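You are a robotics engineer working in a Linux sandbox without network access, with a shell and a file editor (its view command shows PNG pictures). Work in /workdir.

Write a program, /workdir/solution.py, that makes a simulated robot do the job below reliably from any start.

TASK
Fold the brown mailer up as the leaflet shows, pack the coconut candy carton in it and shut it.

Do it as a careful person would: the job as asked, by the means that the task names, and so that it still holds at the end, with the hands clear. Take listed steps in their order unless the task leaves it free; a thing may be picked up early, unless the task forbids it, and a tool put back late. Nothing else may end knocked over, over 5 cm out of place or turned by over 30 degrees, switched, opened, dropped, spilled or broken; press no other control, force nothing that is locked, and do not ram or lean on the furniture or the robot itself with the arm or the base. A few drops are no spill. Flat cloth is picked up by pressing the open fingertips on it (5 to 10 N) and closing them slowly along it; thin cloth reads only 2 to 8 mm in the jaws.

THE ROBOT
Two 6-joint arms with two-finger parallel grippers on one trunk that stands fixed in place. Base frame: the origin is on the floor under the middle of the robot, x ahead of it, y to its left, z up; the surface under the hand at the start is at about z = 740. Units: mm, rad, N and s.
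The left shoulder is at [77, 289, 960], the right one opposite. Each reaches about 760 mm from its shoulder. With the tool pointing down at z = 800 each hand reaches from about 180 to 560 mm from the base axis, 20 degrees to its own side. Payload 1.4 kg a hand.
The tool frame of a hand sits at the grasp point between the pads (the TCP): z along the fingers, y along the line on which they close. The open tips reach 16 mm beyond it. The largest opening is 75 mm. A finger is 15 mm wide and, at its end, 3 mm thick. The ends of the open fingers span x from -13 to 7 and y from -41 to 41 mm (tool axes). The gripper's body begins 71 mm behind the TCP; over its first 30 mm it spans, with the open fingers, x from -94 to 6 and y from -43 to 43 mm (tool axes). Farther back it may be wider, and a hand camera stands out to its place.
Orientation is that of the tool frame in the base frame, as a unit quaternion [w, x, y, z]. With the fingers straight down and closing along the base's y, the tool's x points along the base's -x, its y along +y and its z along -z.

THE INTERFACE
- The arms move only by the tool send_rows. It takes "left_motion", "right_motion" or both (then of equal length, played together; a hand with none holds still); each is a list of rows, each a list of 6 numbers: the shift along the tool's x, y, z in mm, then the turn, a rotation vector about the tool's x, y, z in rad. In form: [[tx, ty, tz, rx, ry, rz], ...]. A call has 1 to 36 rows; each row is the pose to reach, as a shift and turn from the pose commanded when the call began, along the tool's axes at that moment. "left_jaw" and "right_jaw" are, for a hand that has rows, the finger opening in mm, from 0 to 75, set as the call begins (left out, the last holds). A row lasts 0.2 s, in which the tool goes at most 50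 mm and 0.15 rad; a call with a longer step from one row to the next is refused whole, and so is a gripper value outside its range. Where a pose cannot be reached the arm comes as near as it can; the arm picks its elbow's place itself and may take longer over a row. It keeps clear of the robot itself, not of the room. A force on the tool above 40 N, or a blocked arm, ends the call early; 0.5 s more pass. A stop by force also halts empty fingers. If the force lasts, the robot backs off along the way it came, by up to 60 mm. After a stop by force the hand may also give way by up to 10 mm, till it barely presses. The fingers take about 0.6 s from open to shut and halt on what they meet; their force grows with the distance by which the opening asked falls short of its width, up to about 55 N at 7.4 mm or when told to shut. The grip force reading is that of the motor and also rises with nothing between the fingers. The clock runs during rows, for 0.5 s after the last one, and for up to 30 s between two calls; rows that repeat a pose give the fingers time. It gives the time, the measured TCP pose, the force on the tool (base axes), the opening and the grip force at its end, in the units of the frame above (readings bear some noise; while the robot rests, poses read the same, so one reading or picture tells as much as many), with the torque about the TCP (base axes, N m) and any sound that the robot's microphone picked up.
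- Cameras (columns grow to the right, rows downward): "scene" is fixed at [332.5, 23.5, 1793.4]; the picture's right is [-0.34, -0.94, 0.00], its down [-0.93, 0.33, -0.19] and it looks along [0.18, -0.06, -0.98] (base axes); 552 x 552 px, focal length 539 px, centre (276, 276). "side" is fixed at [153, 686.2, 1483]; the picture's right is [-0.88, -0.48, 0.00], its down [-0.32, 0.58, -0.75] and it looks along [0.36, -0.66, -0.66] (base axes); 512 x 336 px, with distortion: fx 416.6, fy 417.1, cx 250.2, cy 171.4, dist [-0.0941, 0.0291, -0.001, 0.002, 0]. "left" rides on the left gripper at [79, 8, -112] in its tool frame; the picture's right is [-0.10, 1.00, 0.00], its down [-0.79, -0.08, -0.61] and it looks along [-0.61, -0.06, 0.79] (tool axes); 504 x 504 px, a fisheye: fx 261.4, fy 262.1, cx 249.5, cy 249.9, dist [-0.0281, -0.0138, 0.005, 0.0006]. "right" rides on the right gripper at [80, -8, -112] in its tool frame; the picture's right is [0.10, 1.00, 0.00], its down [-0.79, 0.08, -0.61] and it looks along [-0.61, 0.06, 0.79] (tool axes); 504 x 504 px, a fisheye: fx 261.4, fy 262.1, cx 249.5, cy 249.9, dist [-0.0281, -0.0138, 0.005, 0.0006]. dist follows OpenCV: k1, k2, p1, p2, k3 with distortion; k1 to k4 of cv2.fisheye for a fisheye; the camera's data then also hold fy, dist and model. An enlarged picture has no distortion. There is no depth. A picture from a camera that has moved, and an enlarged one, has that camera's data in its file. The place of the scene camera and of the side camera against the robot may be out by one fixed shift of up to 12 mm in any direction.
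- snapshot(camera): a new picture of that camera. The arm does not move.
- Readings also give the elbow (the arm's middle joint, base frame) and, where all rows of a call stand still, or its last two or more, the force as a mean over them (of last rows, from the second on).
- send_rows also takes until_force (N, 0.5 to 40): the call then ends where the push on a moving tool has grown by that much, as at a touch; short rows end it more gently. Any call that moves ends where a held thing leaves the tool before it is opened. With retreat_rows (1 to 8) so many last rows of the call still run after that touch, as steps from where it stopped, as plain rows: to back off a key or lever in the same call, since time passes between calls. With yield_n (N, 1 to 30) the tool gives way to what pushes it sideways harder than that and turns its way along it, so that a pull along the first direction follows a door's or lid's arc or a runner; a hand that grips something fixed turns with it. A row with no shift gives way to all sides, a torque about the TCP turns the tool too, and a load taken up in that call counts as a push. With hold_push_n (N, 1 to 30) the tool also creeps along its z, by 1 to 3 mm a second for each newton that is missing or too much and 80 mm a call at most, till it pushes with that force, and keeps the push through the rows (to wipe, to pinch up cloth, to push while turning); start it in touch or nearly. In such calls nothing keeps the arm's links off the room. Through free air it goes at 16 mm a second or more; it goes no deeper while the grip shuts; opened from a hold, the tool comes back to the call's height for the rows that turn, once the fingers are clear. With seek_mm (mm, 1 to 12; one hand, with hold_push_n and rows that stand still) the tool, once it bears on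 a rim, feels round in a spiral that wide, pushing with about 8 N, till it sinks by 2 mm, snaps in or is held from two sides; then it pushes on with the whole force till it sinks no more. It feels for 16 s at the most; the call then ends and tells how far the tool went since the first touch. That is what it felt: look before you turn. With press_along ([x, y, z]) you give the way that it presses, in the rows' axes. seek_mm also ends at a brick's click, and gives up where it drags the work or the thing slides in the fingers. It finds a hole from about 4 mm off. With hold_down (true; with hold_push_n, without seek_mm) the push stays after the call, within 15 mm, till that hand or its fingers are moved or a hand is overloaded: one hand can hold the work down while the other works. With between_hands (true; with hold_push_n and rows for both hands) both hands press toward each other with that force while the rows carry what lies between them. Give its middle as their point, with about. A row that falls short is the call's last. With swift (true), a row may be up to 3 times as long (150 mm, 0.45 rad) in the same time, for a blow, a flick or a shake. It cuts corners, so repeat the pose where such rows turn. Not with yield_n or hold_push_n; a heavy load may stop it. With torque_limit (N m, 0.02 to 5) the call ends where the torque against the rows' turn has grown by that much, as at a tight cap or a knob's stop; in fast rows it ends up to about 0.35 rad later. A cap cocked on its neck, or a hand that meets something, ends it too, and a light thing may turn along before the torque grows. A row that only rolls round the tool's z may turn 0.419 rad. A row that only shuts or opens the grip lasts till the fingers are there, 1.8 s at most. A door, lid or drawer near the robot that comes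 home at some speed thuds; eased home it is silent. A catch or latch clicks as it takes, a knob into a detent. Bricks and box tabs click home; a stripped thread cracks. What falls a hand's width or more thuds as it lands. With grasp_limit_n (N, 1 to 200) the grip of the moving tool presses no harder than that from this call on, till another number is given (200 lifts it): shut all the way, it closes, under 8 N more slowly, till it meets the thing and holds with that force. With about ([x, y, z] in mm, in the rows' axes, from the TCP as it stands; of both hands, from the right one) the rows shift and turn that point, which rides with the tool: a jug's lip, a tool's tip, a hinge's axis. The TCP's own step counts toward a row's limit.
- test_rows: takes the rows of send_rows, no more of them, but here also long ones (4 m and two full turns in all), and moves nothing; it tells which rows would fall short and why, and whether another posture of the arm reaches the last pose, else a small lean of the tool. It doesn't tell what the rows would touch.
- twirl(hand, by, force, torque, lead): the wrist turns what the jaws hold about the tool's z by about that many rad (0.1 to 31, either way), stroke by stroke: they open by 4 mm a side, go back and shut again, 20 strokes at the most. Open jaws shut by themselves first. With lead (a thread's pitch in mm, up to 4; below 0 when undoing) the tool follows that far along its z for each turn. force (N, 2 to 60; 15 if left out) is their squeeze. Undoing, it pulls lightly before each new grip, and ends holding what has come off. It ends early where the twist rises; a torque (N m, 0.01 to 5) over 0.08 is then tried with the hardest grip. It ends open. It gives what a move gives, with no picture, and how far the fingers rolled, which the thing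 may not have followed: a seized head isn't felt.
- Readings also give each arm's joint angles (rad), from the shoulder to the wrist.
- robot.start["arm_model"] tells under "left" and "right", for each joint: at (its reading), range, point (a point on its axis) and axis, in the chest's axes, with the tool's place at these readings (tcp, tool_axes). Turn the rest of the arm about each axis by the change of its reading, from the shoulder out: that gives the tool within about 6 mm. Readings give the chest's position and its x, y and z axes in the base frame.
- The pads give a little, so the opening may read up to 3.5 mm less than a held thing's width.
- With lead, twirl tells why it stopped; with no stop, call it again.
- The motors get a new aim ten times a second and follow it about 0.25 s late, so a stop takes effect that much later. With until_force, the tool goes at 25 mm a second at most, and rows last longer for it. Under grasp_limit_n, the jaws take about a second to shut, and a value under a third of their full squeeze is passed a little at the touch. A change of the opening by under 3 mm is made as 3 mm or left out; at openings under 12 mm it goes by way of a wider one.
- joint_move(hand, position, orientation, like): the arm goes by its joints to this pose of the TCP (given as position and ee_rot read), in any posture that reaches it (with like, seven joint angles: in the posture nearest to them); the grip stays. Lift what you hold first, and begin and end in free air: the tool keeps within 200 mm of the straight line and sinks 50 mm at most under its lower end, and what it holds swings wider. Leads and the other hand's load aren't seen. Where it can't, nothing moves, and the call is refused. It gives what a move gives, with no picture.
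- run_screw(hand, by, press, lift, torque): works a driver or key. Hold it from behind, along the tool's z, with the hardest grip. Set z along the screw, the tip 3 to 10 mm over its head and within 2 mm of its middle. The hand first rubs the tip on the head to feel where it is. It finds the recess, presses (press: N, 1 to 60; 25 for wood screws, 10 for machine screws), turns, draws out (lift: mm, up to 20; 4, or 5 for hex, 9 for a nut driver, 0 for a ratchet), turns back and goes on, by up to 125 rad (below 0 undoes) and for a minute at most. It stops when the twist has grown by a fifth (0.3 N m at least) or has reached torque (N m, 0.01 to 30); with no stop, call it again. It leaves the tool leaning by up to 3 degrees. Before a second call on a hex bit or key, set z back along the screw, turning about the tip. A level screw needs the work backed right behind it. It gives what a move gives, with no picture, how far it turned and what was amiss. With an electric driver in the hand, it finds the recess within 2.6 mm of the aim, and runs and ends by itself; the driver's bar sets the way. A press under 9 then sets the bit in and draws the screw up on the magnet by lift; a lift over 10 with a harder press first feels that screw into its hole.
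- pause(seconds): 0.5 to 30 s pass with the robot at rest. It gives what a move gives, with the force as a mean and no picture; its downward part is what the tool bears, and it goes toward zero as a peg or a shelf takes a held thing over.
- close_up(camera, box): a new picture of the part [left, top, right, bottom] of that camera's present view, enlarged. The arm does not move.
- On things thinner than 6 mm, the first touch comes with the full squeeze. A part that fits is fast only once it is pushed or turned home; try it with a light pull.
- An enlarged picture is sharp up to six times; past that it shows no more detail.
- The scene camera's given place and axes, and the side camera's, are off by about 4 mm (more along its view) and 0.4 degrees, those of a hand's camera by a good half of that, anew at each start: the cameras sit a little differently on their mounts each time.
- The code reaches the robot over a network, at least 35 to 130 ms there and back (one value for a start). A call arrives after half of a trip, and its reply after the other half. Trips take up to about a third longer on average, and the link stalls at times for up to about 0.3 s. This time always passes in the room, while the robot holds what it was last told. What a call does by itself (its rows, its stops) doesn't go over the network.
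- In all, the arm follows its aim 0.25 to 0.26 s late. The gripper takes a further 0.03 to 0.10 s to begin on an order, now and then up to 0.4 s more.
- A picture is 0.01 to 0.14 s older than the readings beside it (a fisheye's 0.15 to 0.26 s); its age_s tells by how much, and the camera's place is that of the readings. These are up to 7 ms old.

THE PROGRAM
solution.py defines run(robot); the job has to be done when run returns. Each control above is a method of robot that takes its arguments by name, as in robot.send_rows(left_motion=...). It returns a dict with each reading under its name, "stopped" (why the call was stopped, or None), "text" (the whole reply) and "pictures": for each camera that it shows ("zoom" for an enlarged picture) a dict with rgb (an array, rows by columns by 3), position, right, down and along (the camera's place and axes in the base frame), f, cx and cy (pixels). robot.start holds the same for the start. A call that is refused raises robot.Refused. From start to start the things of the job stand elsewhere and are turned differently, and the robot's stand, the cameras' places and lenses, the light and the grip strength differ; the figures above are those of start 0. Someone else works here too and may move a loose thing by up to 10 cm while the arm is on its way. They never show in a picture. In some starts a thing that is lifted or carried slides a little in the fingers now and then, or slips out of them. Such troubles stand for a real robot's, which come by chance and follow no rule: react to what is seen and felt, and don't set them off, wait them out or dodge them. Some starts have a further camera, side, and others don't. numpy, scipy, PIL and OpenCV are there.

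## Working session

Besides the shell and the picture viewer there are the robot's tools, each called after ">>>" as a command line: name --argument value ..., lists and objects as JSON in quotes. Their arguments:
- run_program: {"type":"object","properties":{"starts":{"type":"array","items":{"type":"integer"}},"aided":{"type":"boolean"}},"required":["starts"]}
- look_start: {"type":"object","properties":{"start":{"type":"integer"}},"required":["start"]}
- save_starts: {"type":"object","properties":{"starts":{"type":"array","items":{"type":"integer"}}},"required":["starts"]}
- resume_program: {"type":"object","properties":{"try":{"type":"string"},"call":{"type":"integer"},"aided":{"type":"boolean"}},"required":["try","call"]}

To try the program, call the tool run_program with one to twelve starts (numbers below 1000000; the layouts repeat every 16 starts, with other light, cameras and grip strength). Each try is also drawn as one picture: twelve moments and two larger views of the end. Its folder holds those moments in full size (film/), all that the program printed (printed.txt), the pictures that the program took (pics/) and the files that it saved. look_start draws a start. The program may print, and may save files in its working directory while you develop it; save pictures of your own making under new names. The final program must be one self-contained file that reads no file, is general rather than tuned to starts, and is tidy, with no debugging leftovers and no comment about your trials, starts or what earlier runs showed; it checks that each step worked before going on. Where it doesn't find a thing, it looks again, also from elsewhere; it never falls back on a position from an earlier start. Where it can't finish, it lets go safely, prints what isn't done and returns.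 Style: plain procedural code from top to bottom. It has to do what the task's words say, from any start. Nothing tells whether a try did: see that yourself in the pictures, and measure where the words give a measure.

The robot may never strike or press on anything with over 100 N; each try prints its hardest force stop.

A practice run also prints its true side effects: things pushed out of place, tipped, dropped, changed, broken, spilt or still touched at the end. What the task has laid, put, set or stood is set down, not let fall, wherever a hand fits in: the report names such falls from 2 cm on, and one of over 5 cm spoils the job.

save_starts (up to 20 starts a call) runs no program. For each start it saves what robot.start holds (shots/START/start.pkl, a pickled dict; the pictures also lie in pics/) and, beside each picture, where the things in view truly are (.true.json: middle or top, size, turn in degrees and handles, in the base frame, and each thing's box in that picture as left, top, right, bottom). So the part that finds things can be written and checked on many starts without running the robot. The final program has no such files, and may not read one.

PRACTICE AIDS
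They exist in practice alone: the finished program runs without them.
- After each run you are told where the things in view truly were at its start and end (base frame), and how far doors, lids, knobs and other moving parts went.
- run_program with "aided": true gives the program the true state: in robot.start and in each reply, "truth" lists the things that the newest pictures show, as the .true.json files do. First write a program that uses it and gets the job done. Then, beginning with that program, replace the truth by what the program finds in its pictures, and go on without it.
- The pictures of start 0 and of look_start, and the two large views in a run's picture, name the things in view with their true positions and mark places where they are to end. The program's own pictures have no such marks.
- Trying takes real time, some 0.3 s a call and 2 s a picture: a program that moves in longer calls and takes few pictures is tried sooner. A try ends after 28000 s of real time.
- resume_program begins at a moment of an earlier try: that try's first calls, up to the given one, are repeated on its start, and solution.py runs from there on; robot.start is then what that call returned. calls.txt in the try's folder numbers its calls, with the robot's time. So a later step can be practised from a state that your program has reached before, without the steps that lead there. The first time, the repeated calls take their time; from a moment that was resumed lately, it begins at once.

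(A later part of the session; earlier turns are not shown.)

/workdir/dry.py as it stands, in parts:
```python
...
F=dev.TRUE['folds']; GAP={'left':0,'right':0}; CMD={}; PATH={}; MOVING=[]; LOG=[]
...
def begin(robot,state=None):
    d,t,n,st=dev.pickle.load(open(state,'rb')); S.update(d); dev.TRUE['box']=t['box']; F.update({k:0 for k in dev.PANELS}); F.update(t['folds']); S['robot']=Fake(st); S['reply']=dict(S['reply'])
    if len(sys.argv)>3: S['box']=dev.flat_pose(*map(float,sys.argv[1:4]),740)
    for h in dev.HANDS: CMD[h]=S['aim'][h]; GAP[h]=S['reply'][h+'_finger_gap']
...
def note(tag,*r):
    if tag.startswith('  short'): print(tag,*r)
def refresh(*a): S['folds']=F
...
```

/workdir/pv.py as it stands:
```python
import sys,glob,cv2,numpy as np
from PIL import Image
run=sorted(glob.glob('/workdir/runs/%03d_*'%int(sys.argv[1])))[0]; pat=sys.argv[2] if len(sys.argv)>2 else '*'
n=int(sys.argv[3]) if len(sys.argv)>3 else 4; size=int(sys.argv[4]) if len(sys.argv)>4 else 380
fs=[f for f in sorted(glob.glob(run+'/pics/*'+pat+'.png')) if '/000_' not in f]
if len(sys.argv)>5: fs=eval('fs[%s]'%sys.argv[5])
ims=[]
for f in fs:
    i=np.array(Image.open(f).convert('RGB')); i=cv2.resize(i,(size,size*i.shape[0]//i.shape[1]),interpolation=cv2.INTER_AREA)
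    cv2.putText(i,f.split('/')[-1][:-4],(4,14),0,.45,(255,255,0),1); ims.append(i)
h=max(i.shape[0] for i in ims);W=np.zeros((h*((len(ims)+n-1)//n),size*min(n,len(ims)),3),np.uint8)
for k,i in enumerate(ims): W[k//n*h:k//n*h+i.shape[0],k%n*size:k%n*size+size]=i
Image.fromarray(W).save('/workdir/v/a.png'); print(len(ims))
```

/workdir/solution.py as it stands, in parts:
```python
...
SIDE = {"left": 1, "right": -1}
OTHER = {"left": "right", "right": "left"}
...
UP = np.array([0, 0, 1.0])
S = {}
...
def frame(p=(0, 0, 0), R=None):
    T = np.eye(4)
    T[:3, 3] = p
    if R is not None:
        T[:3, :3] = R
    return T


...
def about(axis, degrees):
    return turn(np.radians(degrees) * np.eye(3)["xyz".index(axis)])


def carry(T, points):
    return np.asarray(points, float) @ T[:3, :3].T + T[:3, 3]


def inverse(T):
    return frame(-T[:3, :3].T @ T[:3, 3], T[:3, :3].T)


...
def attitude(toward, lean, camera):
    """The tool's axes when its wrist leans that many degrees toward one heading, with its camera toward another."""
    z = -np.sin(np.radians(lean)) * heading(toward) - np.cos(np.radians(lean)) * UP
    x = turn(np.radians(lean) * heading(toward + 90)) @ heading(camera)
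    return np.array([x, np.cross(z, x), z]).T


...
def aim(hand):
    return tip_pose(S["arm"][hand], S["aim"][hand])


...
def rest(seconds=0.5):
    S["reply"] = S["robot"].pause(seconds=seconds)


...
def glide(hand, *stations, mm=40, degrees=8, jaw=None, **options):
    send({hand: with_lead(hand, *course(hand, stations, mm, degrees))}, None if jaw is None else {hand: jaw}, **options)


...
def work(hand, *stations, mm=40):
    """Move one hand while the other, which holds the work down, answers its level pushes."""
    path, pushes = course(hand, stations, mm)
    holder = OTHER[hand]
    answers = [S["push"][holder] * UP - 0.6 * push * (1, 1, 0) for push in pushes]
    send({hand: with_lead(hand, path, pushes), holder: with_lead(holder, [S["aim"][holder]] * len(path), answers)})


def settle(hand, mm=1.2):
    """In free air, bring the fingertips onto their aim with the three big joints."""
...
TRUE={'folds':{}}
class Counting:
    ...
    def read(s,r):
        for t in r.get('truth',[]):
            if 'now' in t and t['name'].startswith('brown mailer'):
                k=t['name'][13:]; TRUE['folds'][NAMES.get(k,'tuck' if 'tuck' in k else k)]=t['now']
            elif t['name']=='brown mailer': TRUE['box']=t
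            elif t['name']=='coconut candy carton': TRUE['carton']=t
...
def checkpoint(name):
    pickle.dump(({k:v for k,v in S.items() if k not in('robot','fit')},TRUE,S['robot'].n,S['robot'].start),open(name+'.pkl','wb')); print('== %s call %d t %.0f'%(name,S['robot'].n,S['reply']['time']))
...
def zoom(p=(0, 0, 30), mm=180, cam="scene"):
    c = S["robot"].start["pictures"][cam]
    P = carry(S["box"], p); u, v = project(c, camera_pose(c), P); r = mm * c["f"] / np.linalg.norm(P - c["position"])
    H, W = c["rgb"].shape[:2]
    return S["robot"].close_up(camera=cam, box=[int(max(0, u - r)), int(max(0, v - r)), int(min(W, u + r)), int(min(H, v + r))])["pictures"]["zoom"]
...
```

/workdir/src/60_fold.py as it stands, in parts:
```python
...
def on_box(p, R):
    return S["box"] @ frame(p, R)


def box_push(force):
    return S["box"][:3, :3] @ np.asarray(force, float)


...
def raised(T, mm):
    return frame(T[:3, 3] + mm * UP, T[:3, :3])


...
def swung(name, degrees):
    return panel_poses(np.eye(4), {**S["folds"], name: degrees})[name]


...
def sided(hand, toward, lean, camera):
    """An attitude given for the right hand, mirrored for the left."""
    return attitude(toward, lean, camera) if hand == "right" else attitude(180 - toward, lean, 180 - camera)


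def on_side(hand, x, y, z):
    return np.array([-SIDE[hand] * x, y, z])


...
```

>>> resume_program --try "030_start11" --call 110 --aided true

```text
start 11: the program ran to its end; ended at 210 s after 38 calls; force stops 0; side effects: candy box front is still touched; picture: runs/031_start11/film.png
truly, at the start (base frame, mm): brown mailer middle [443.0, 19.0, 741.0], turned -85.0 degrees; coconut candy carton middle [644.0, -161.0, 756.0], turned 1.0 degrees; brown mailer inside top [447.0, 19.0, 743.0], turned -85.0 degrees; brown mailer right front ear middle [367.0, -105.0, 741.0], turned to -0.0 degrees (shut 90.0, open 0.0); brown mailer left front ear middle [346.0, 126.0, 741.0], turned to -0.0 degrees (shut 90.0, open 0.0); brown mailer right wall top middle [456.0, -136.0, 741.0], turned to 0.0 degrees (shut 90.0, open 0.0); brown mailer right inner wall middle [459.0, -167.0, 741.0], turned to 0.0 degrees (shut 90.0, open 0.0); brown mailer left outer wall middle [432.0, 141.0, 741.0], turned to -0.0 degrees (shut 90.0, open 0.0); brown mailer right outer wall middle [454.0, -103.0, 741.0], turned to -0.0 degrees (shut 90.0, open 0.0); brown mailer left wall top middle [429.0, 173.0, 741.0], turned to 0.0 degrees (shut 90.0, open 0.0); brown mailer left inner wall middle [426.0, 204.0, 741.0], turned to 0.0 degrees (shut 90.0, open 0.0); brown mailer front wall middle [355.0, 11.0, 741.0], turned to -0.0 degrees (shut 90.0, open 0.0); brown mailer left back ear middle [519.0, 142.0, 741.0], turned to 0.0 degrees (shut 90.0, open 0.0); brown mailer right back ear middle [539.0, -89.0, 741.0], turned to 0.0 degrees (shut 90.0, open 0.0); brown mailer back wall middle [530.0, 26.0, 741.0], turned to -0.0 degrees (shut 90.0, open 0.0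); brown mailer left lid wing middle [608.0, 137.0, 741.0], turned to 0.0 degrees (shut 90.0, open 0.0)
truly, at the end (base frame, mm): brown mailer middle [438.0, 2.0, 742.0], turned -90.0 degrees; coconut candy carton middle [649.0, -163.0, 756.0], turned 13.0 degrees; brown mailer inside top [442.0, 2.0, 743.0], turned -90.0 degrees; brown mailer front wall middle [379.0, 2.0, 770.0], turned to 89.5 degrees (shut 90.0, open 0.0); brown mailer left front ear middle [376.0, 118.0, 769.0], turned to -6.4 degrees (shut 90.0, open 0.0); brown mailer left outer wall middle [438.0, 124.0, 742.0], turned to 0.0 degrees (shut 90.0, open 0.0); brown mailer right inner wall middle [438.0, -185.0, 742.0], turned to -0.0 degrees (shut 90.0, open 0.0); brown mailer right wall top middle [438.0, -153.0, 742.0], turned to 0.0 degrees (shut 90.0, open 0.0); brown mailer right front ear middle [405.0, -88.0, 769.0], turned to 90.0 degrees (shut 90.0, open 0.0); brown mailer right outer wall middle [438.0, -121.0, 742.0], turned to 0.4 degrees (shut 90.0, open 0.0); brown mailer left wall top middle [438.0, 157.0, 742.0], turned to -0.0 degrees (shut 90.0, open 0.0); brown mailer right back ear middle [482.0, -93.0, 776.0], turned to 80.1 degrees (shut 90.0, open 0.0); brown mailer back wall middle [507.0, 2.0, 769.0], turned to 70.0 degrees (shut 90.0, open 0.0); brown mailer left back ear middle [510.0, 118.0, 766.0], turned to -7.0 degrees (shut 90.0, open 0.0); brown mailer right lid wing middle [537.0, -102.0, 851.0], turned to 0.0 degrees (shut 90.0, open 0.0); brown mailer left inner wall middle [438.0, 189.0, 742.0], turned to -0.0 degrees (shut 90.0, open 0.0)
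truly, parts that move: brown mailer right front ear turns from 90 (shut) to 0 (open) degrees: -0 at the start, -19.3 to 155.8 on the way, 90 at the end; brown mailer left front ear turns from 90 (shut) to 0 (open) degrees: -0 at the start, -19.3 to -0 on the way, -6.4 at the end; brown mailer right wall top turns from 90 (shut) to 0 (open) degrees: 0 at the start, 0 to 0 on the way, 0 at the end; brown mailer right inner wall turns from 90 (shut) to 0 (open) degrees: 0 at the start, 0 to 0 on the way, -0 at the end; brown mailer left outer wall turns from 90 (shut) to 0 (open) degrees: -0 at the start, -0.2 to -0 on the way, 0 at the end; brown mailer right outer wall turns from 90 (shut) to 0 (open) degrees: -0 at the start, -0 to 0.4 on the way, 0.4 at the end; brown mailer left wall top turns from 90 (shut) to 0 (open) degrees: 0 at the start, 0 to 0 on the way, -0 at the end; brown mailer left inner wall turns from 90 (shut) to 0 (open) degrees: 0 at the start, 0 to 0 on the way, -0 at the end
grip l -42,-60,31.0 F4,-6,1 Rfe=-6 Lfe=-6 front=91 Lbe=-7 Rbe=-7 back=82 tuck=2 439,1,742 1
turned l -43,-59,29.5 F1,3,3 front=89 back=77 439,2,741 -90
pressed l -43,-59,28.5 F4,1,11  439,2,742 -90
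== turned call 126 t 175
behind r 119,90,15.3 F1,7,-2  
pushed 41 144.7 r 61,35,24.3 F0,3,-4 Rbe=137 back=74 438,2,742 -90
held r 61,40,26.6 F-0,3,-4 Rbe=139 back=70 
after r 174,43,96.8 F0,-0,-3 Rbe=80 
behind r 120,-84,22.0 F-0,3,-2  
pushed 36 151.9 r 61,-38,23.9 F1,4,1 Rfe=153 
held r 60,-39,23.8 F-0,2,-0 Rfe=156 
after r 174,-20,96.0 F-0,-1,-2 Rfe=90 
== rears call 148 t 210
```

```bash
cd /workdir; python pv.py 31 zoom 3 480; cat runs/031_start11/printed.txt | tail -5; cat runs/031_start11/calls.txt | tail -42 | cut -c1-120 | head -20
```

```text
6
behind r 120,-84,22.0 F-0,3,-2  
pushed 36 151.9 r 61,-38,23.9 F1,4,1 Rfe=153 
held r 60,-39,23.8 F-0,2,-0 Rfe=156 
after r 174,-20,96.0 F-0,-1,-2 Rfe=90 
== rears call 148 t 210
107 153.8 s pause
108 155.7 s send_rows
109 155.8 s snapshot
110 155.9 s close_up
111 158.6 s send_rows
112 160.9 s send_rows
113 161.0 s snapshot
114 162.3 s send_rows
115 163.5 s send_rows
116 164.3 s send_rows
117 165.2 s send_rows
118 166.0 s send_rows
119 167.5 s send_rows
120 171.7 s send_rows
121 172.6 s send_rows
122 173.4 s send_rows
123 173.6 s snapshot
124 174.6 s send_rows
125 174.7 s snapshot
126 174.9 s close_up
```

View /workdir/v/a.png

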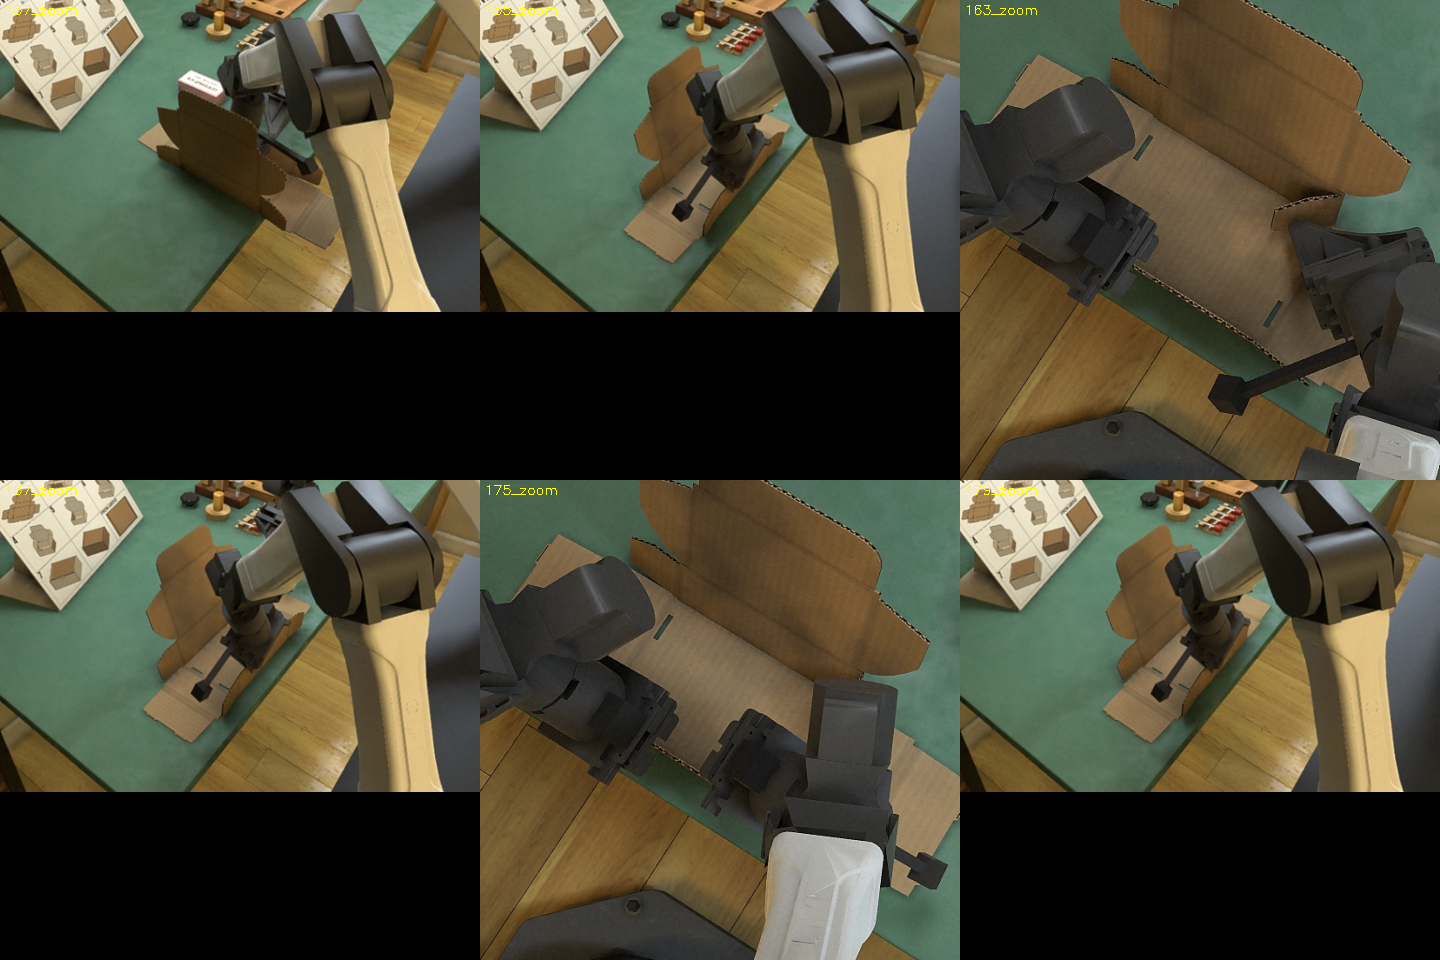

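```bash
cd /workdir
cat >> src/60_fold.py <<'EOF'


def raise_side(hand):
    holder, name = OTHER[hand], hand + " outer"
    H, pivot = aim(holder), S["box"] @ frame(on_side(hand, -93, 0, 0))
    tilted = pivot @ frame(R=about("y", 6.5 * SIDE[hand])) @ inverse(pivot) @ H
    R = sided(hand, -15, 60, -105)
    glide(hand, on_box(on_side(hand, 245, -10, 70), R), on_box(on_side(hand, 235, -10, 14), R), jaw=0)
    glide(holder, H, tilted, tilted)
    settle(hand, 2)
    zoom(cam="side", mm=300); note("tilted", holder)
    glide(hand, on_box(on_side(hand, 195, 0, 13), R), mm=15)
    glide(holder, H, (H, -12 * UP))
    note("under", hand)

    def station(degrees, force):
        T = swung(name, degrees)
        R = sided(hand, -15, np.interp(degrees, [20, 90], [60, 40]), -105)
        return on_box(carry(T, on_side(hand, 190, 0, -3)), R), box_push(force * T[:3, 2])

    work(hand, *[station(a, 2) for a in np.linspace(14, 96, 12)])
    rest(4)
    zoom(cam="scene", mm=200); note("held", hand)
    work(hand, *[station(a, 0) for a in np.linspace(90, 40, 5)])
    glide(hand, on_box(on_side(hand, 220, -10, 90), aim(hand)[:3, :3] if 0 else sided(hand, -15, 45, -105)))


def roll_side(hand):
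    R = sided(hand, -90, 25, -90)

    def station(x, z, fx=0, fz=0, gap=44):
        return on_box(on_side(hand, x + gap / 2, 0, z), R), box_push(on_side(hand, fx, 0, fz))

    glide(hand, station(200, 120), station(185, 85), jaw=44)
    settle(hand, 2)
    work(hand, station(150, 88, -1), station(125, 95, -2), station(98, 100, -3))
    note("upright", hand)
    for a in (20, 45, 70, 90):
        u = np.radians(a)
        work(hand, station(90 - 38 * np.sin(u) + 4 * np.cos(u), 60 + 38 * np.cos(u) + 3 * np.sin(u), -4 * np.cos(u), -4 * np.sin(u)), mm=8)
        note("roll %d" % a, hand)
    zoom(cam="scene", mm=160)
    for z in (50, 38, 26):
        work(hand, station(54, z, 1, -3), mm=6)
        note("down", hand)
    zoom(cam="scene", mm=160)
    for gap in (30, 20, 12, 0):
        T = station(96 - max(gap, 12), 26, 0, -2, max(gap, 12))
        glide(hand, T, T, T, T, jaw=gap)
        note("pinch %.1f %.1f" % (S["reply"][hand + "_finger_gap"], S["reply"][hand + "_grip_force"]), hand)
    zoom(cam="scene", mm=160)
    rest(3)
    glide(hand, T[0], T[0], T[0], jaw=40)
    note("open", hand)
    glide(hand, raised(T[0], 80))
EOF
cat > exp.py <<'EOF'
def run(robot):
    begin(robot,'/workdir/runs/031_start11/rears.pkl'); F=TRUE['folds']; S['folds']=dict(F)
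    raise_side('right'); refresh(); note('after','right'); zoom(cam='scene',mm=200); checkpoint('rup')
    if F['right outer']<30 and 'DRY' not in globals(): return
    roll_side('right'); refresh(); note('after','right'); zoom(cam='scene',mm=160); checkpoint('rroll')
EOF
python dry.py; cat src/*.py exp.py > solution.py
```

```text
== rup 13
== rroll 34
```

>>> resume_program --try "031_start11" --call 148 --aided true

```text
start 11: the program ran to its end; ended at 259 s after 37 calls; force stops 0; side effects: candy box front is still touched; picture: runs/032_start11/film.png
truly, at the start (base frame, mm): brown mailer middle [443.0, 19.0, 741.0], turned -85.0 degrees; coconut candy carton middle [644.0, -161.0, 756.0], turned 1.0 degrees; brown mailer inside top [447.0, 19.0, 743.0], turned -85.0 degrees; brown mailer right front ear middle [367.0, -105.0, 741.0], turned to -0.0 degrees (shut 90.0, open 0.0); brown mailer left front ear middle [346.0, 126.0, 741.0], turned to -0.0 degrees (shut 90.0, open 0.0); brown mailer right wall top middle [456.0, -136.0, 741.0], turned to 0.0 degrees (shut 90.0, open 0.0); brown mailer right inner wall middle [459.0, -167.0, 741.0], turned to 0.0 degrees (shut 90.0, open 0.0); brown mailer left outer wall middle [432.0, 141.0, 741.0], turned to -0.0 degrees (shut 90.0, open 0.0); brown mailer right outer wall middle [454.0, -103.0, 741.0], turned to -0.0 degrees (shut 90.0, open 0.0); brown mailer left wall top middle [429.0, 173.0, 741.0], turned to 0.0 degrees (shut 90.0, open 0.0); brown mailer left inner wall middle [426.0, 204.0, 741.0], turned to 0.0 degrees (shut 90.0, open 0.0); brown mailer front wall middle [355.0, 11.0, 741.0], turned to -0.0 degrees (shut 90.0, open 0.0); brown mailer left back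 ear middle [519.0, 142.0, 741.0], turned to 0.0 degrees (shut 90.0, open 0.0); brown mailer right back ear middle [539.0, -89.0, 741.0], turned to 0.0 degrees (shut 90.0, open 0.0); brown mailer back wall middle [530.0, 26.0, 741.0], turned to -0.0 degrees (shut 90.0, open 0.0); brown mailer left lid wing middle [608.0, 137.0, 741.0], turned to 0.0 degrees (shut 90.0, open 0.0)
truly, at the end (base frame, mm): brown mailer middle [439.0, 3.0, 742.0], turned -90.0 degrees; coconut candy carton middle [649.0, -163.0, 756.0], turned 13.0 degrees; brown mailer inside top [443.0, 3.0, 743.0], turned -90.0 degrees; brown mailer front wall middle [380.0, 2.0, 770.0], turned to 89.8 degrees (shut 90.0, open 0.0); brown mailer right inner wall middle [440.0, -104.0, 811.0], turned to 65.2 degrees (shut 90.0, open 0.0); brown mailer left front ear middle [376.0, 118.0, 769.0], turned to -6.4 degrees (shut 90.0, open 0.0); brown mailer right wall top middle [440.0, -127.0, 791.0], turned to 26.9 degrees (shut 90.0, open 0.0); brown mailer right lid wing middle [534.0, -100.0, 853.0], turned to 0.0 degrees (shut 90.0, open 0.0); brown mailer left outer wall middle [438.0, 125.0, 742.0], turned to 0.8 degrees (shut 90.0, open 0.0); brown mailer right front ear middle [407.0, -87.0, 769.0], turned to 90.0 degrees (shut 90.0, open 0.0); brown mailer right back ear middle [483.0, -91.0, 776.0], turned to 80.1 degrees (shut 90.0, open 0.0); brown mailer right outer wall middle [440.0, -108.0, 765.0], turned to 52.0 degrees (shut 90.0, open 0.0); brown mailer left wall top middle [438.0, 158.0, 742.0], turned to 0.2 degrees (shut 90.0, open 0.0); brown mailer lid middle [533.0, 4.0, 852.0], turned to -0.5 degrees (shut 90.0, open 0.0); brown mailer back wall middle [507.0, 3.0, 769.0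], turned to 72.7 degrees (shut 90.0, open 0.0); brown mailer left back ear middle [508.0, 119.0, 767.0], turned to -5.6 degrees (shut 90.0, open 0.0)
truly, parts that move: brown mailer right front ear turns from 90 (shut) to 0 (open) degrees: -0 at the start, -19.3 to 155.8 on the way, 90 at the end; brown mailer left front ear turns from 90 (shut) to 0 (open) degrees: -0 at the start, -19.3 to -0 on the way, -6.4 at the end; brown mailer right wall top turns from 90 (shut) to 0 (open) degrees: 0 at the start, 0 to 56.9 on the way, 26.9 at the end; brown mailer right inner wall turns from 90 (shut) to 0 (open) degrees: 0 at the start, 0 to 112.5 on the way, 65.2 at the end; brown mailer left outer wall turns from 90 (shut) to 0 (open) degrees: -0 at the start, -0.3 to 5.2 on the way, 0.8 at the end; brown mailer right outer wall turns from 90 (shut) to 0 (open) degrees: -0 at the start, -0 to 90.6 on the way, 52 at the end; brown mailer left wall top turns from 90 (shut) to 0 (open) degrees: 0 at the start, 0 to 0.3 on the way, 0.2 at the end; brown mailer left inner wall turns from 90 (shut) to 0 (open) degrees: 0 at the start, 0 to 0.1 on the way, 0.1 at the end
tilted l -48,-57,35.2 F3,4,-0 Rfe=90 Lfe=-6 Louter=5 front=90 Lbe=-6 Rbe=80 back=70 tuck=2 438,4,751 -90 tilt 5
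under r 197,3,13.0 F2,4,-3 Rtop=4 Rinner=4 Louter=1 Router=9 439,2,742 -90
held r 83,-1,100.7 F2,-4,1 Rtop=8 Rinner=7 Router=90 Rbe=91 439,2,741 -90
after r 221,-2,96.9 F0,-0,-1 Rtop=1 Rinner=1 Router=49 Rbe=80 
== rup call 161 t 230
upright r 105,5,108.6 F4,-4,-1 Rtop=7 Rinner=6 Router=90 Rbe=91 439,2,742 -90
roll 20 r 91,4,103.4 F6,-5,2 Rtop=17 Rinner=13 Rbe=92 439,2,741 -90
roll 45 r 78,5,93.8 F5,-4,2 Rtop=36 Rbe=95 
roll 70 r 69,4,78.3 F4,-3,3 Rtop=57 Rbe=100 
roll 90 r 68,4,66.7 F-0,1,5 Rtop=53 Rinner=34 Rbe=99 
down r 70,5,62.3 F-2,-1,9 Rtop=51 Rinner=41 Rbe=98 
down r 71,5,61.2 F-1,-2,17 Rinner=42 
down r 71,6,58.6 F0,-6,19 Rtop=48 Rinner=49 
pinch 30.3 2.9 r 77,5,58.9 F-3,-2,14 Rfe=92 Rtop=43 Rinner=62 Rbe=96 439,3,741 -90
pinch 21.4 5.6 r 81,6,58.7 F-1,-2,15 Rfe=95 Rtop=37 Rinner=74 Rbe=95 
pinch 15.6 17.5 r 84,5,58.5 F-0,-2,15 Rfe=97 Rtop=28 Rinner=92 Rbe=94 
pinch 12.3 51.4 r 85,6,59.4 F1,-2,15 Rtop=15 Rinner=110 Rbe=92 back=71 
open r 80,7,56.5 F-0,-1,7 Rfe=90 Rtop=25 Rinner=84 Router=86 Rbe=95 back=73 
after r 81,9,115.2 F0,0,-1 Rtop=27 Rinner=65 Router=52 Rbe=80 439,3,742 -90
== rroll call 185 t 259
```

```bash
cd /workdir; python pv.py 32 zoom 3 480 -6:
```

```text
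6
```

View /workdir/v/a.png

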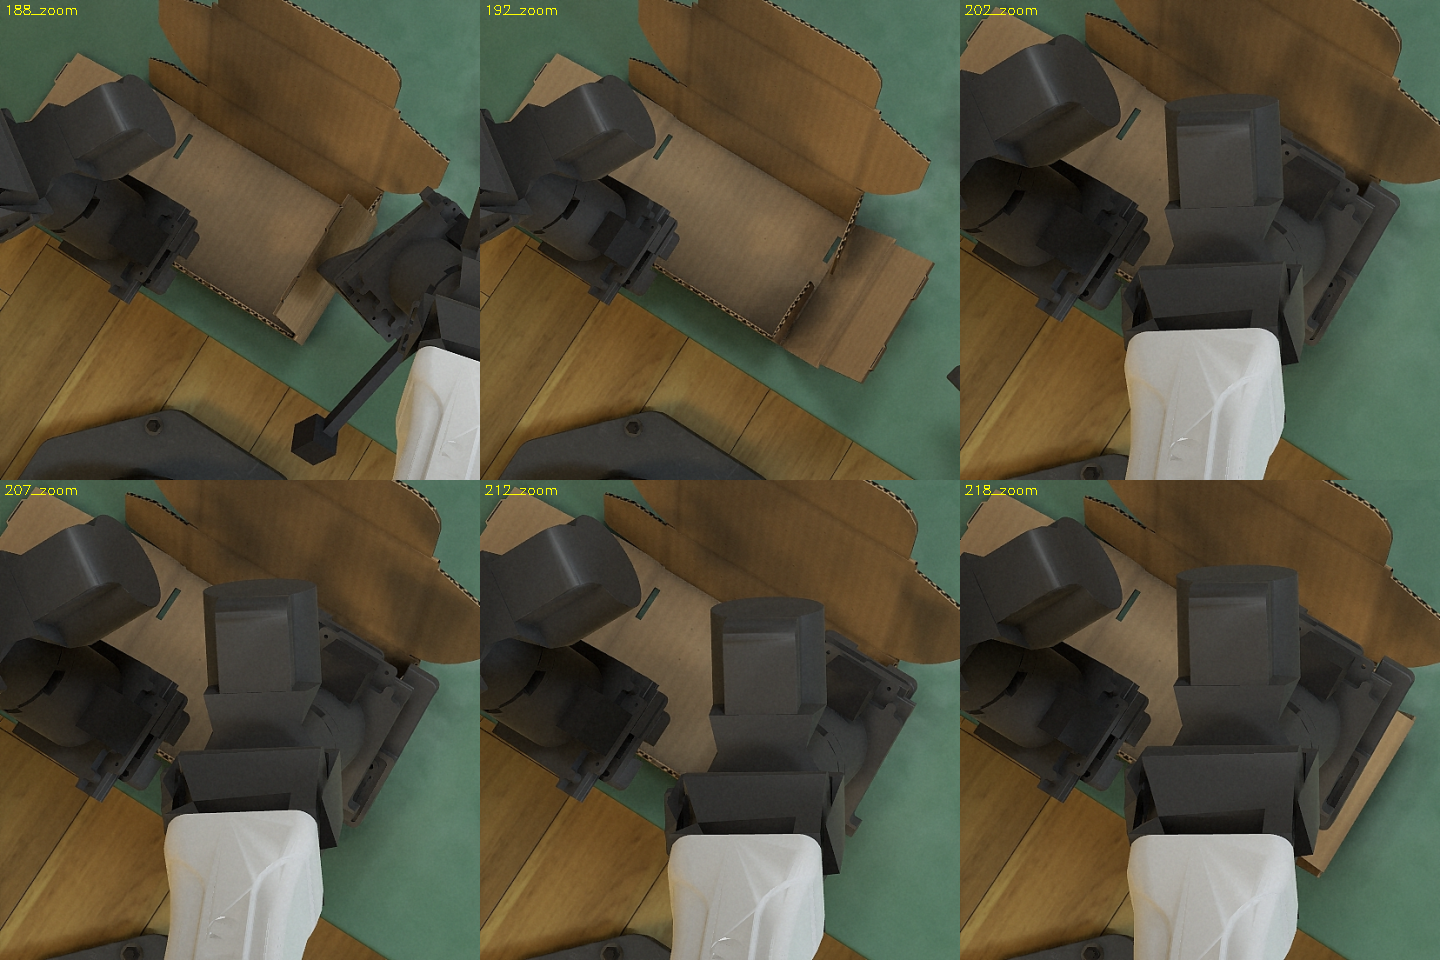

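```bash
cd /workdir
python - <<'EOF'
s=open('src/60_fold.py').read()
s=s[:s.index('def roll_side')]+'''def roll_side(hand):
    R = sided(hand, -90, 25, -90)

    def station(x, z, fx=0, fz=0, gap=58):
        return on_box(on_side(hand, x + gap / 2, 0, z), R), box_push(on_side(hand, fx, 0, fz))

    glide(hand, station(195, 120), station(185, 85), jaw=58)
    settle(hand, 2)
    arc = [station(90 - 38 * np.sin(u) + 4 * np.cos(u), 60 + 38 * np.cos(u) + 3 * np.sin(u), -2.5 * np.cos(u), -4 * np.sin(u))
           for u in np.radians([20, 45, 70, 90])]
    work(hand, station(150, 88, -1), station(125, 95, -2), station(98, 100, -2.5), *arc, mm=12)
    note("roll", hand)
    work(hand, station(52, 48, 1, -4), mm=6)
    note("down", hand)
    glide(hand, station(55, 38, 1, -3, 45), station(55, 28, 1, -2, 45), station(55, 22, 1, -2, 45), jaw=45, mm=6)
    note("down", hand)
    for gap in (30, 20, 13, 0):
        T = station(95.5 - max(gap, 10), 22, 0, -2, max(gap, 10))
        glide(hand, T, T, T, T, jaw=gap)
        note("pinch %.1f %.1f" % (S["reply"][hand + "_finger_gap"], S["reply"][hand + "_grip_force"]), hand)
    S["robot"].close_up(camera=hand, box=[150, 150, 350, 350])
    work(hand, (T[0], -12 * UP))
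    rest(3)
    note("pressed", hand)
    glide(hand, T[0], T[0], T[0], T[0], jaw=40)
    note("open", hand)
    glide(hand, raised(T[0], 80))
'''
open('src/60_fold.py','w').write(s)
EOF
cat > exp.py <<'EOF'
def run(robot):
    begin(robot,'/workdir/runs/032_start11/rup.pkl'); F=TRUE['folds']; S['folds']=dict(F)
    roll_side('right'); glide('right',raised(aim('right'),30),on_box((220,-60,130),attitude(-40,25,-90))); refresh(); note('after','right'); zoom(p=(70,0,30),cam='scene',mm=110); checkpoint('rroll')
EOF
python dry.py; cat src/*.py exp.py > solution.py
```

```text
== rroll 21
```

>>> resume_program --try "032_start11" --call 161 --aided true

```text
start 11: the program ran to its end; ended at 259 s after 19 calls; force stops 0; side effects: candy box front is still touched; picture: runs/033_start11/film.png
truly, at the start (base frame, mm): brown mailer middle [443.0, 19.0, 741.0], turned -85.0 degrees; coconut candy carton middle [644.0, -161.0, 756.0], turned 1.0 degrees; brown mailer inside top [447.0, 19.0, 743.0], turned -85.0 degrees; brown mailer right front ear middle [367.0, -105.0, 741.0], turned to -0.0 degrees (shut 90.0, open 0.0); brown mailer left front ear middle [346.0, 126.0, 741.0], turned to -0.0 degrees (shut 90.0, open 0.0); brown mailer right wall top middle [456.0, -136.0, 741.0], turned to 0.0 degrees (shut 90.0, open 0.0); brown mailer right inner wall middle [459.0, -167.0, 741.0], turned to 0.0 degrees (shut 90.0, open 0.0); brown mailer left outer wall middle [432.0, 141.0, 741.0], turned to -0.0 degrees (shut 90.0, open 0.0); brown mailer right outer wall middle [454.0, -103.0, 741.0], turned to -0.0 degrees (shut 90.0, open 0.0); brown mailer left wall top middle [429.0, 173.0, 741.0], turned to 0.0 degrees (shut 90.0, open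 0.0); brown mailer left inner wall middle [426.0, 204.0, 741.0], turned to 0.0 degrees (shut 90.0, open 0.0); brown mailer front wall middle [355.0, 11.0, 741.0], turned to -0.0 degrees (shut 90.0, open 0.0); brown mailer left back ear middle [519.0, 142.0, 741.0], turned to 0.0 degrees (shut 90.0, open 0.0); brown mailer right back ear middle [539.0, -89.0, 741.0], turned to 0.0 degrees (shut 90.0, open 0.0); brown mailer back wall middle [530.0, 26.0, 741.0], turned to -0.0 degrees (shut 90.0, open 0.0); brown mailer left lid wing middle [608.0, 137.0, 741.0], turned to 0.0 degrees (shut 90.0, open 0.0)
truly, at the end (base frame, mm): brown mailer middle [439.0, 3.0, 742.0], turned -90.0 degrees; coconut candy carton middle [649.0, -163.0, 756.0], turned 13.0 degrees; brown mailer inside top [443.0, 3.0, 743.0], turned -90.0 degrees; brown mailer front wall middle [380.0, 2.0, 770.0], turned to 89.9 degrees (shut 90.0, open 0.0); brown mailer left front ear middle [377.0, 118.0, 769.0], turned to -6.4 degrees (shut 90.0, open 0.0); brown mailer left outer wall middle [439.0, 125.0, 742.0], turned to 0.8 degrees (shut 90.0, open 0.0); brown mailer left wall top middle [438.0, 157.0, 742.0], turned to 0.2 degrees (shut 90.0, open 0.0); brown mailer back wall middle [506.0, 3.0, 770.0], turned to 75.5 degrees (shut 90.0, open 0.0); brown mailer right front ear middle [407.0, -88.0, 769.0], turned to 90.0 degrees (shut 90.0, open 0.0); brown mailer left back ear middle [507.0, 119.0, 768.0], turned to -5.6 degrees (shut 90.0, open 0.0); brown mailer right wall top middle [440.0, -128.0, 790.0], turned to 25.8 degrees (shut 90.0, open 0.0); brown mailer left inner wall middle [438.0, 189.0, 743.0], turned to 0.1 degrees (shut 90.0, open 0.0); brown mailer right inner wall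 middle [440.0, -105.0, 810.0], turned to 67.1 degrees (shut 90.0, open 0.0); brown mailer lid middle [528.0, 3.0, 853.0], turned to -0.5 degrees (shut 90.0, open 0.0); brown mailer left lid wing middle [527.0, 106.0, 854.0], turned to 0.0 degrees (shut 90.0, open 0.0); brown mailer right outer wall middle [440.0, -109.0, 764.0], turned to 51.5 degrees (shut 90.0, open 0.0)
truly, parts that move: brown mailer right front ear turns from 90 (shut) to 0 (open) degrees: -0 at the start, -0 to 90.1 on the way, 90 at the end; brown mailer left front ear turns from 90 (shut) to 0 (open) degrees: -0 at the start, -6.4 to -0 on the way, -6.4 at the end; brown mailer right wall top turns from 90 (shut) to 0 (open) degrees: 0 at the start, 0 to 51 on the way, 25.8 at the end; brown mailer right inner wall turns from 90 (shut) to 0 (open) degrees: 0 at the start, 0 to 114.3 on the way, 67.1 at the end; brown mailer left outer wall turns from 90 (shut) to 0 (open) degrees: -0 at the start, -0 to 5.2 on the way, 0.8 at the end; brown mailer right outer wall turns from 90 (shut) to 0 (open) degrees: -0 at the start, -0 to 90.5 on the way, 51.5 at the end; brown mailer left wall top turns from 90 (shut) to 0 (open) degrees: 0 at the start, 0 to 0.3 on the way, 0.2 at the end; brown mailer left inner wall turns from 90 (shut) to 0 (open) degrees: 0 at the start, 0 to 0.1 on the way, 0.1 at the end
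roll r 81,-1,64.0 F1,1,6 Rfe=90 Lfe=-6 Rtop=51 Rinner=40 Router=90 front=90 Lbe=-6 Rbe=98 back=70 tuck=2 439,2,741 -90
down r 84,-1,52.1 F1,-1,9 Rtop=36 Rinner=78 Rbe=94 
down r 72,7,40.7 F-0,-1,12 Rtop=27 Rinner=96 Rbe=93 
pinch 34.7 45.9 r 76,8,40.5 F-0,1,8 Rtop=20 Rinner=110 Rbe=89 back=71 
pinch 33.8 41.3 r 77,8,40.5 F-2,1,7  
pinch 32.1 43.1 r 78,8,40.8 F-2,1,7 Rinner=111 back=72 439,3,741 -90
pinch 30.2 43.6 r 79,8,40.6 F-1,1,7 Rtop=22 Rinner=112 
pressed r 82,6,38.3 F0,-1,17 Rtop=28 Rinner=114 back=75 
open r 79,6,33.6 F-3,4,1 Rtop=32 Rinner=106 Router=89 
after r 226,-58,128.9 F0,5,-1 Rtop=26 Rinner=67 Router=52 Rbe=80 439,3,742 -90
== rroll call 180 t 258
```

```bash
cd /workdir
cat > exp.py <<'EOF'
def run(robot):
    begin(robot,'/workdir/runs/031_start11/rears.pkl'); F=TRUE['folds']; S['folds']=dict(F); r=S['robot']
    def watch(n,dt):
        out=[]
        for i in range(n):
            r.snapshot(camera='scene'); out.append('%.0f:%.1f/%.1f/%.1f'%(S['reply']['time'],F['back'],F['lid'],F['front'])); rest(dt)
        print('  ',*out)
    R=attitude(-10,60,-100)
    def st(a,f=0): return on_box(carry(swung('back',a),(108,172,-4)),R),box_push((0,-f,0))
    watch(3,4)
    glide('right',on_box((190,90,110),R),on_box((165,122,105),R),st(62)[0]); settle('right',2); watch(1,.5)
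    glide('right',st(75,.3),st(92,.7),mm=10); note('pushed','right'); watch(2,3)
    glide('right',st(62),mm=10); watch(5,3)
    glide('right',st(75,.3),st(92,.7),st(104,2),mm=10); note('pushed','right'); watch(2,3)
    glide('right',st(62),mm=10); watch(5,3)
    T=aim('left'); glide('left',T,T,T,jaw=45); glide('left',raised(T,60)); watch(4,3)
EOF
python dry.py; cat src/*.py exp.py > solution.py
```

```text
   210:70.0/-0.5/89.5 210:70.0/-0.5/89.5 210:70.0/-0.5/89.5
   210:70.0/-0.5/89.5
   210:70.0/-0.5/89.5 210:70.0/-0.5/89.5
   210:70.0/-0.5/89.5 210:70.0/-0.5/89.5 210:70.0/-0.5/89.5 210:70.0/-0.5/89.5 210:70.0/-0.5/89.5
   210:70.0/-0.5/89.5 210:70.0/-0.5/89.5
   210:70.0/-0.5/89.5 210:70.0/-0.5/89.5 210:70.0/-0.5/89.5 210:70.0/-0.5/89.5 210:70.0/-0.5/89.5
   210:70.0/-0.5/89.5 210:70.0/-0.5/89.5 210:70.0/-0.5/89.5 210:70.0/-0.5/89.5
```

>>> resume_program --try "031_start11" --call 148 --aided true

```text
start 11: the program ran to its end; ended at 312 s after 53 calls; force stops 0; side effects: none; picture: runs/034_start11/film.png
truly, at the start (base frame, mm): brown mailer middle [443.0, 19.0, 741.0], turned -85.0 degrees; coconut candy carton middle [644.0, -161.0, 756.0], turned 1.0 degrees; brown mailer inside top [447.0, 19.0, 743.0], turned -85.0 degrees; brown mailer right front ear middle [367.0, -105.0, 741.0], turned to -0.0 degrees (shut 90.0, open 0.0); brown mailer left front ear middle [346.0, 126.0, 741.0], turned to -0.0 degrees (shut 90.0, open 0.0); brown mailer right wall top middle [456.0, -136.0, 741.0], turned to 0.0 degrees (shut 90.0, open 0.0); brown mailer right inner wall middle [459.0, -167.0, 741.0], turned to 0.0 degrees (shut 90.0, open 0.0); brown mailer left outer wall middle [432.0, 141.0, 741.0], turned to -0.0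 degrees (shut 90.0, open 0.0); brown mailer right outer wall middle [454.0, -103.0, 741.0], turned to -0.0 degrees (shut 90.0, open 0.0); brown mailer left wall top middle [429.0, 173.0, 741.0], turned to 0.0 degrees (shut 90.0, open 0.0); brown mailer left inner wall middle [426.0, 204.0, 741.0], turned to 0.0 degrees (shut 90.0, open 0.0); brown mailer front wall middle [355.0, 11.0, 741.0], turned to -0.0 degrees (shut 90.0, open 0.0); brown mailer left back ear middle [519.0, 142.0, 741.0], turned to 0.0 degrees (shut 90.0, open 0.0); brown mailer right back ear middle [539.0, -89.0, 741.0], turned to 0.0 degrees (shut 90.0, open 0.0); brown mailer back wall middle [530.0, 26.0, 741.0], turned to -0.0 degrees (shut 90.0, open 0.0); brown mailer left lid wing middle [608.0, 137.0, 741.0], turned to 0.0 degrees (shut 90.0, open 0.0)
truly, at the end (base frame, mm): brown mailer middle [435.0, 0.0, 741.0], turned -91.0 degrees; coconut candy carton middle [649.0, -163.0, 756.0], turned 13.0 degrees; brown mailer inside top [439.0, 0.0, 743.0], turned -91.0 degrees; brown mailer right lid wing middle [503.0, -105.0, 858.0], turned to 1.5 degrees (shut 90.0, open 0.0); brown mailer front wall middle [373.0, 2.0, 770.0], turned to 84.2 degrees (shut 90.0, open 0.0); brown mailer left front ear middle [374.0, 118.0, 769.0], turned to -6.4 degrees (shut 90.0, open 0.0); brown mailer right back ear middle [469.0, -95.0, 772.0], turned to 80.0 degrees (shut 90.0, open 0.0); brown mailer lid middle [506.0, -1.0, 856.0], turned to 1.3 degrees (shut 90.0, open 0.0); brown mailer left lid wing middle [509.0, 102.0, 858.0], turned to 0.0 degrees (shut 90.0, open 0.0); brown mailer left outer wall middle [439.0, 123.0, 742.0], turned to 0.5 degrees (shut 90.0, open 0.0); brown mailer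 back wall middle [498.0, -1.0, 770.0], turned to 83.6 degrees (shut 90.0, open 0.0); brown mailer tuck flap middle [514.0, -2.0, 939.0], turned to -1.1 degrees (shut 90.0, open 0.0); brown mailer left back ear middle [504.0, 115.0, 769.0], turned to -7.0 degrees (shut 90.0, open 0.0); brown mailer left wall top middle [439.0, 155.0, 742.0], turned to -0.0 degrees (shut 90.0, open 0.0); brown mailer right outer wall middle [432.0, -122.0, 742.0], turned to 0.1 degrees (shut 90.0, open 0.0); brown mailer right front ear middle [397.0, -88.0, 772.0], turned to 90.0 degrees (shut 90.0, open 0.0)
truly, parts that move: brown mailer right front ear turns from 90 (shut) to 0 (open) degrees: -0 at the start, -0 to 90 on the way, 90 at the end; brown mailer left front ear turns from 90 (shut) to 0 (open) degrees: -0 at the start, -6.4 to -0 on the way, -6.4 at the end; brown mailer right wall top turns from 90 (shut) to 0 (open) degrees: 0 at the start, 0 to 0 on the way, -0 at the end; brown mailer right inner wall turns from 90 (shut) to 0 (open) degrees: 0 at the start, 0 to 0 on the way, -0 at the end; brown mailer left outer wall turns from 90 (shut) to 0 (open) degrees: -0 at the start, -0 to 0.5 on the way, 0.5 at the end; brown mailer right outer wall turns from 90 (shut) to 0 (open) degrees: -0 at the start, -0 to 0.4 on the way, 0.1 at the end; brown mailer left wall top turns from 90 (shut) to 0 (open) degrees: 0 at the start, 0 to 0 on the way, -0 at the end; brown mailer left inner wall turns from 90 (shut) to 0 (open) degrees: 0 at the start, 0 to 0 on the way, -0 at the end
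   210:70.0/-0.5/89.5 215:70.0/-0.5/89.5 220:70.0/-0.5/89.5
   231:72.2/-0.5/89.5
pushed r 110,60,112.2 F2,7,-2 Rfe=90 Lfe=-6 front=91 Lbe=-7 Rbe=80 back=92 Rwing=3 lid=1 tuck=1 438,2,743 -90 tilt 1
   234:92.3/1.0/90.7 238:92.3/1.0/90.7
   244:83.9/1.0/89.5 247:83.9/1.0/89.5 251:83.9/1.0/89.5 255:83.9/1.0/89.5 259:83.9/1.0/89.5
pushed r 111,42,113.1 F1,9,-2 front=92 Rwing=15 lid=3 436,1,744 -91 tilt 3
   265:92.3/2.8/92.3 269:92.3/2.9/92.3
   275:83.9/1.4/89.7 279:83.9/1.4/89.8 283:83.9/1.4/89.8 286:83.9/1.4/89.8 290:83.9/1.4/89.8
   297:83.6/1.3/84.2 300:83.6/1.3/84.2 304:83.6/1.3/84.2 308:83.6/1.3/84.2
```

```bash
cd /workdir
cat >> src/60_fold.py <<'EOF'


def stand_lid(hand):
    R = sided(hand, -10, 60, -100)

    def station(degrees, out=0, force=0):
        return on_box(carry(swung("back", degrees), on_side(hand, 108 + out, 172, -4)), R), box_push((0, -force, 0))

    first = S["folds"]["back"] - 10
    glide(hand, raised(station(first + 15, 75)[0], 25), station(first, 50), station(first), jaw=0)
    glide(hand, station(first + 10, 0, 0.3), station(94, 0, 0.8), mm=10)
    glide(hand, station(70), station(70, 50), raised(station(90, 80)[0], 25))
EOF
cat > exp.py <<'EOF'
def run(robot):
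    begin(robot,'/workdir/runs/032_start11/rup.pkl'); F=TRUE['folds']; S['folds']=dict(F)
    stand_lid('right'); refresh(); note('stood','right')
    roll_side('right'); glide('right',raised(aim('right'),30),on_box((220,-60,130),attitude(-40,25,-90))); refresh(); note('after','right'); zoom(p=(70,0,30),cam='scene',mm=110); checkpoint('rroll')
EOF
python dry.py; cat src/*.py exp.py > solution.py
```

```text
== rroll 27
```

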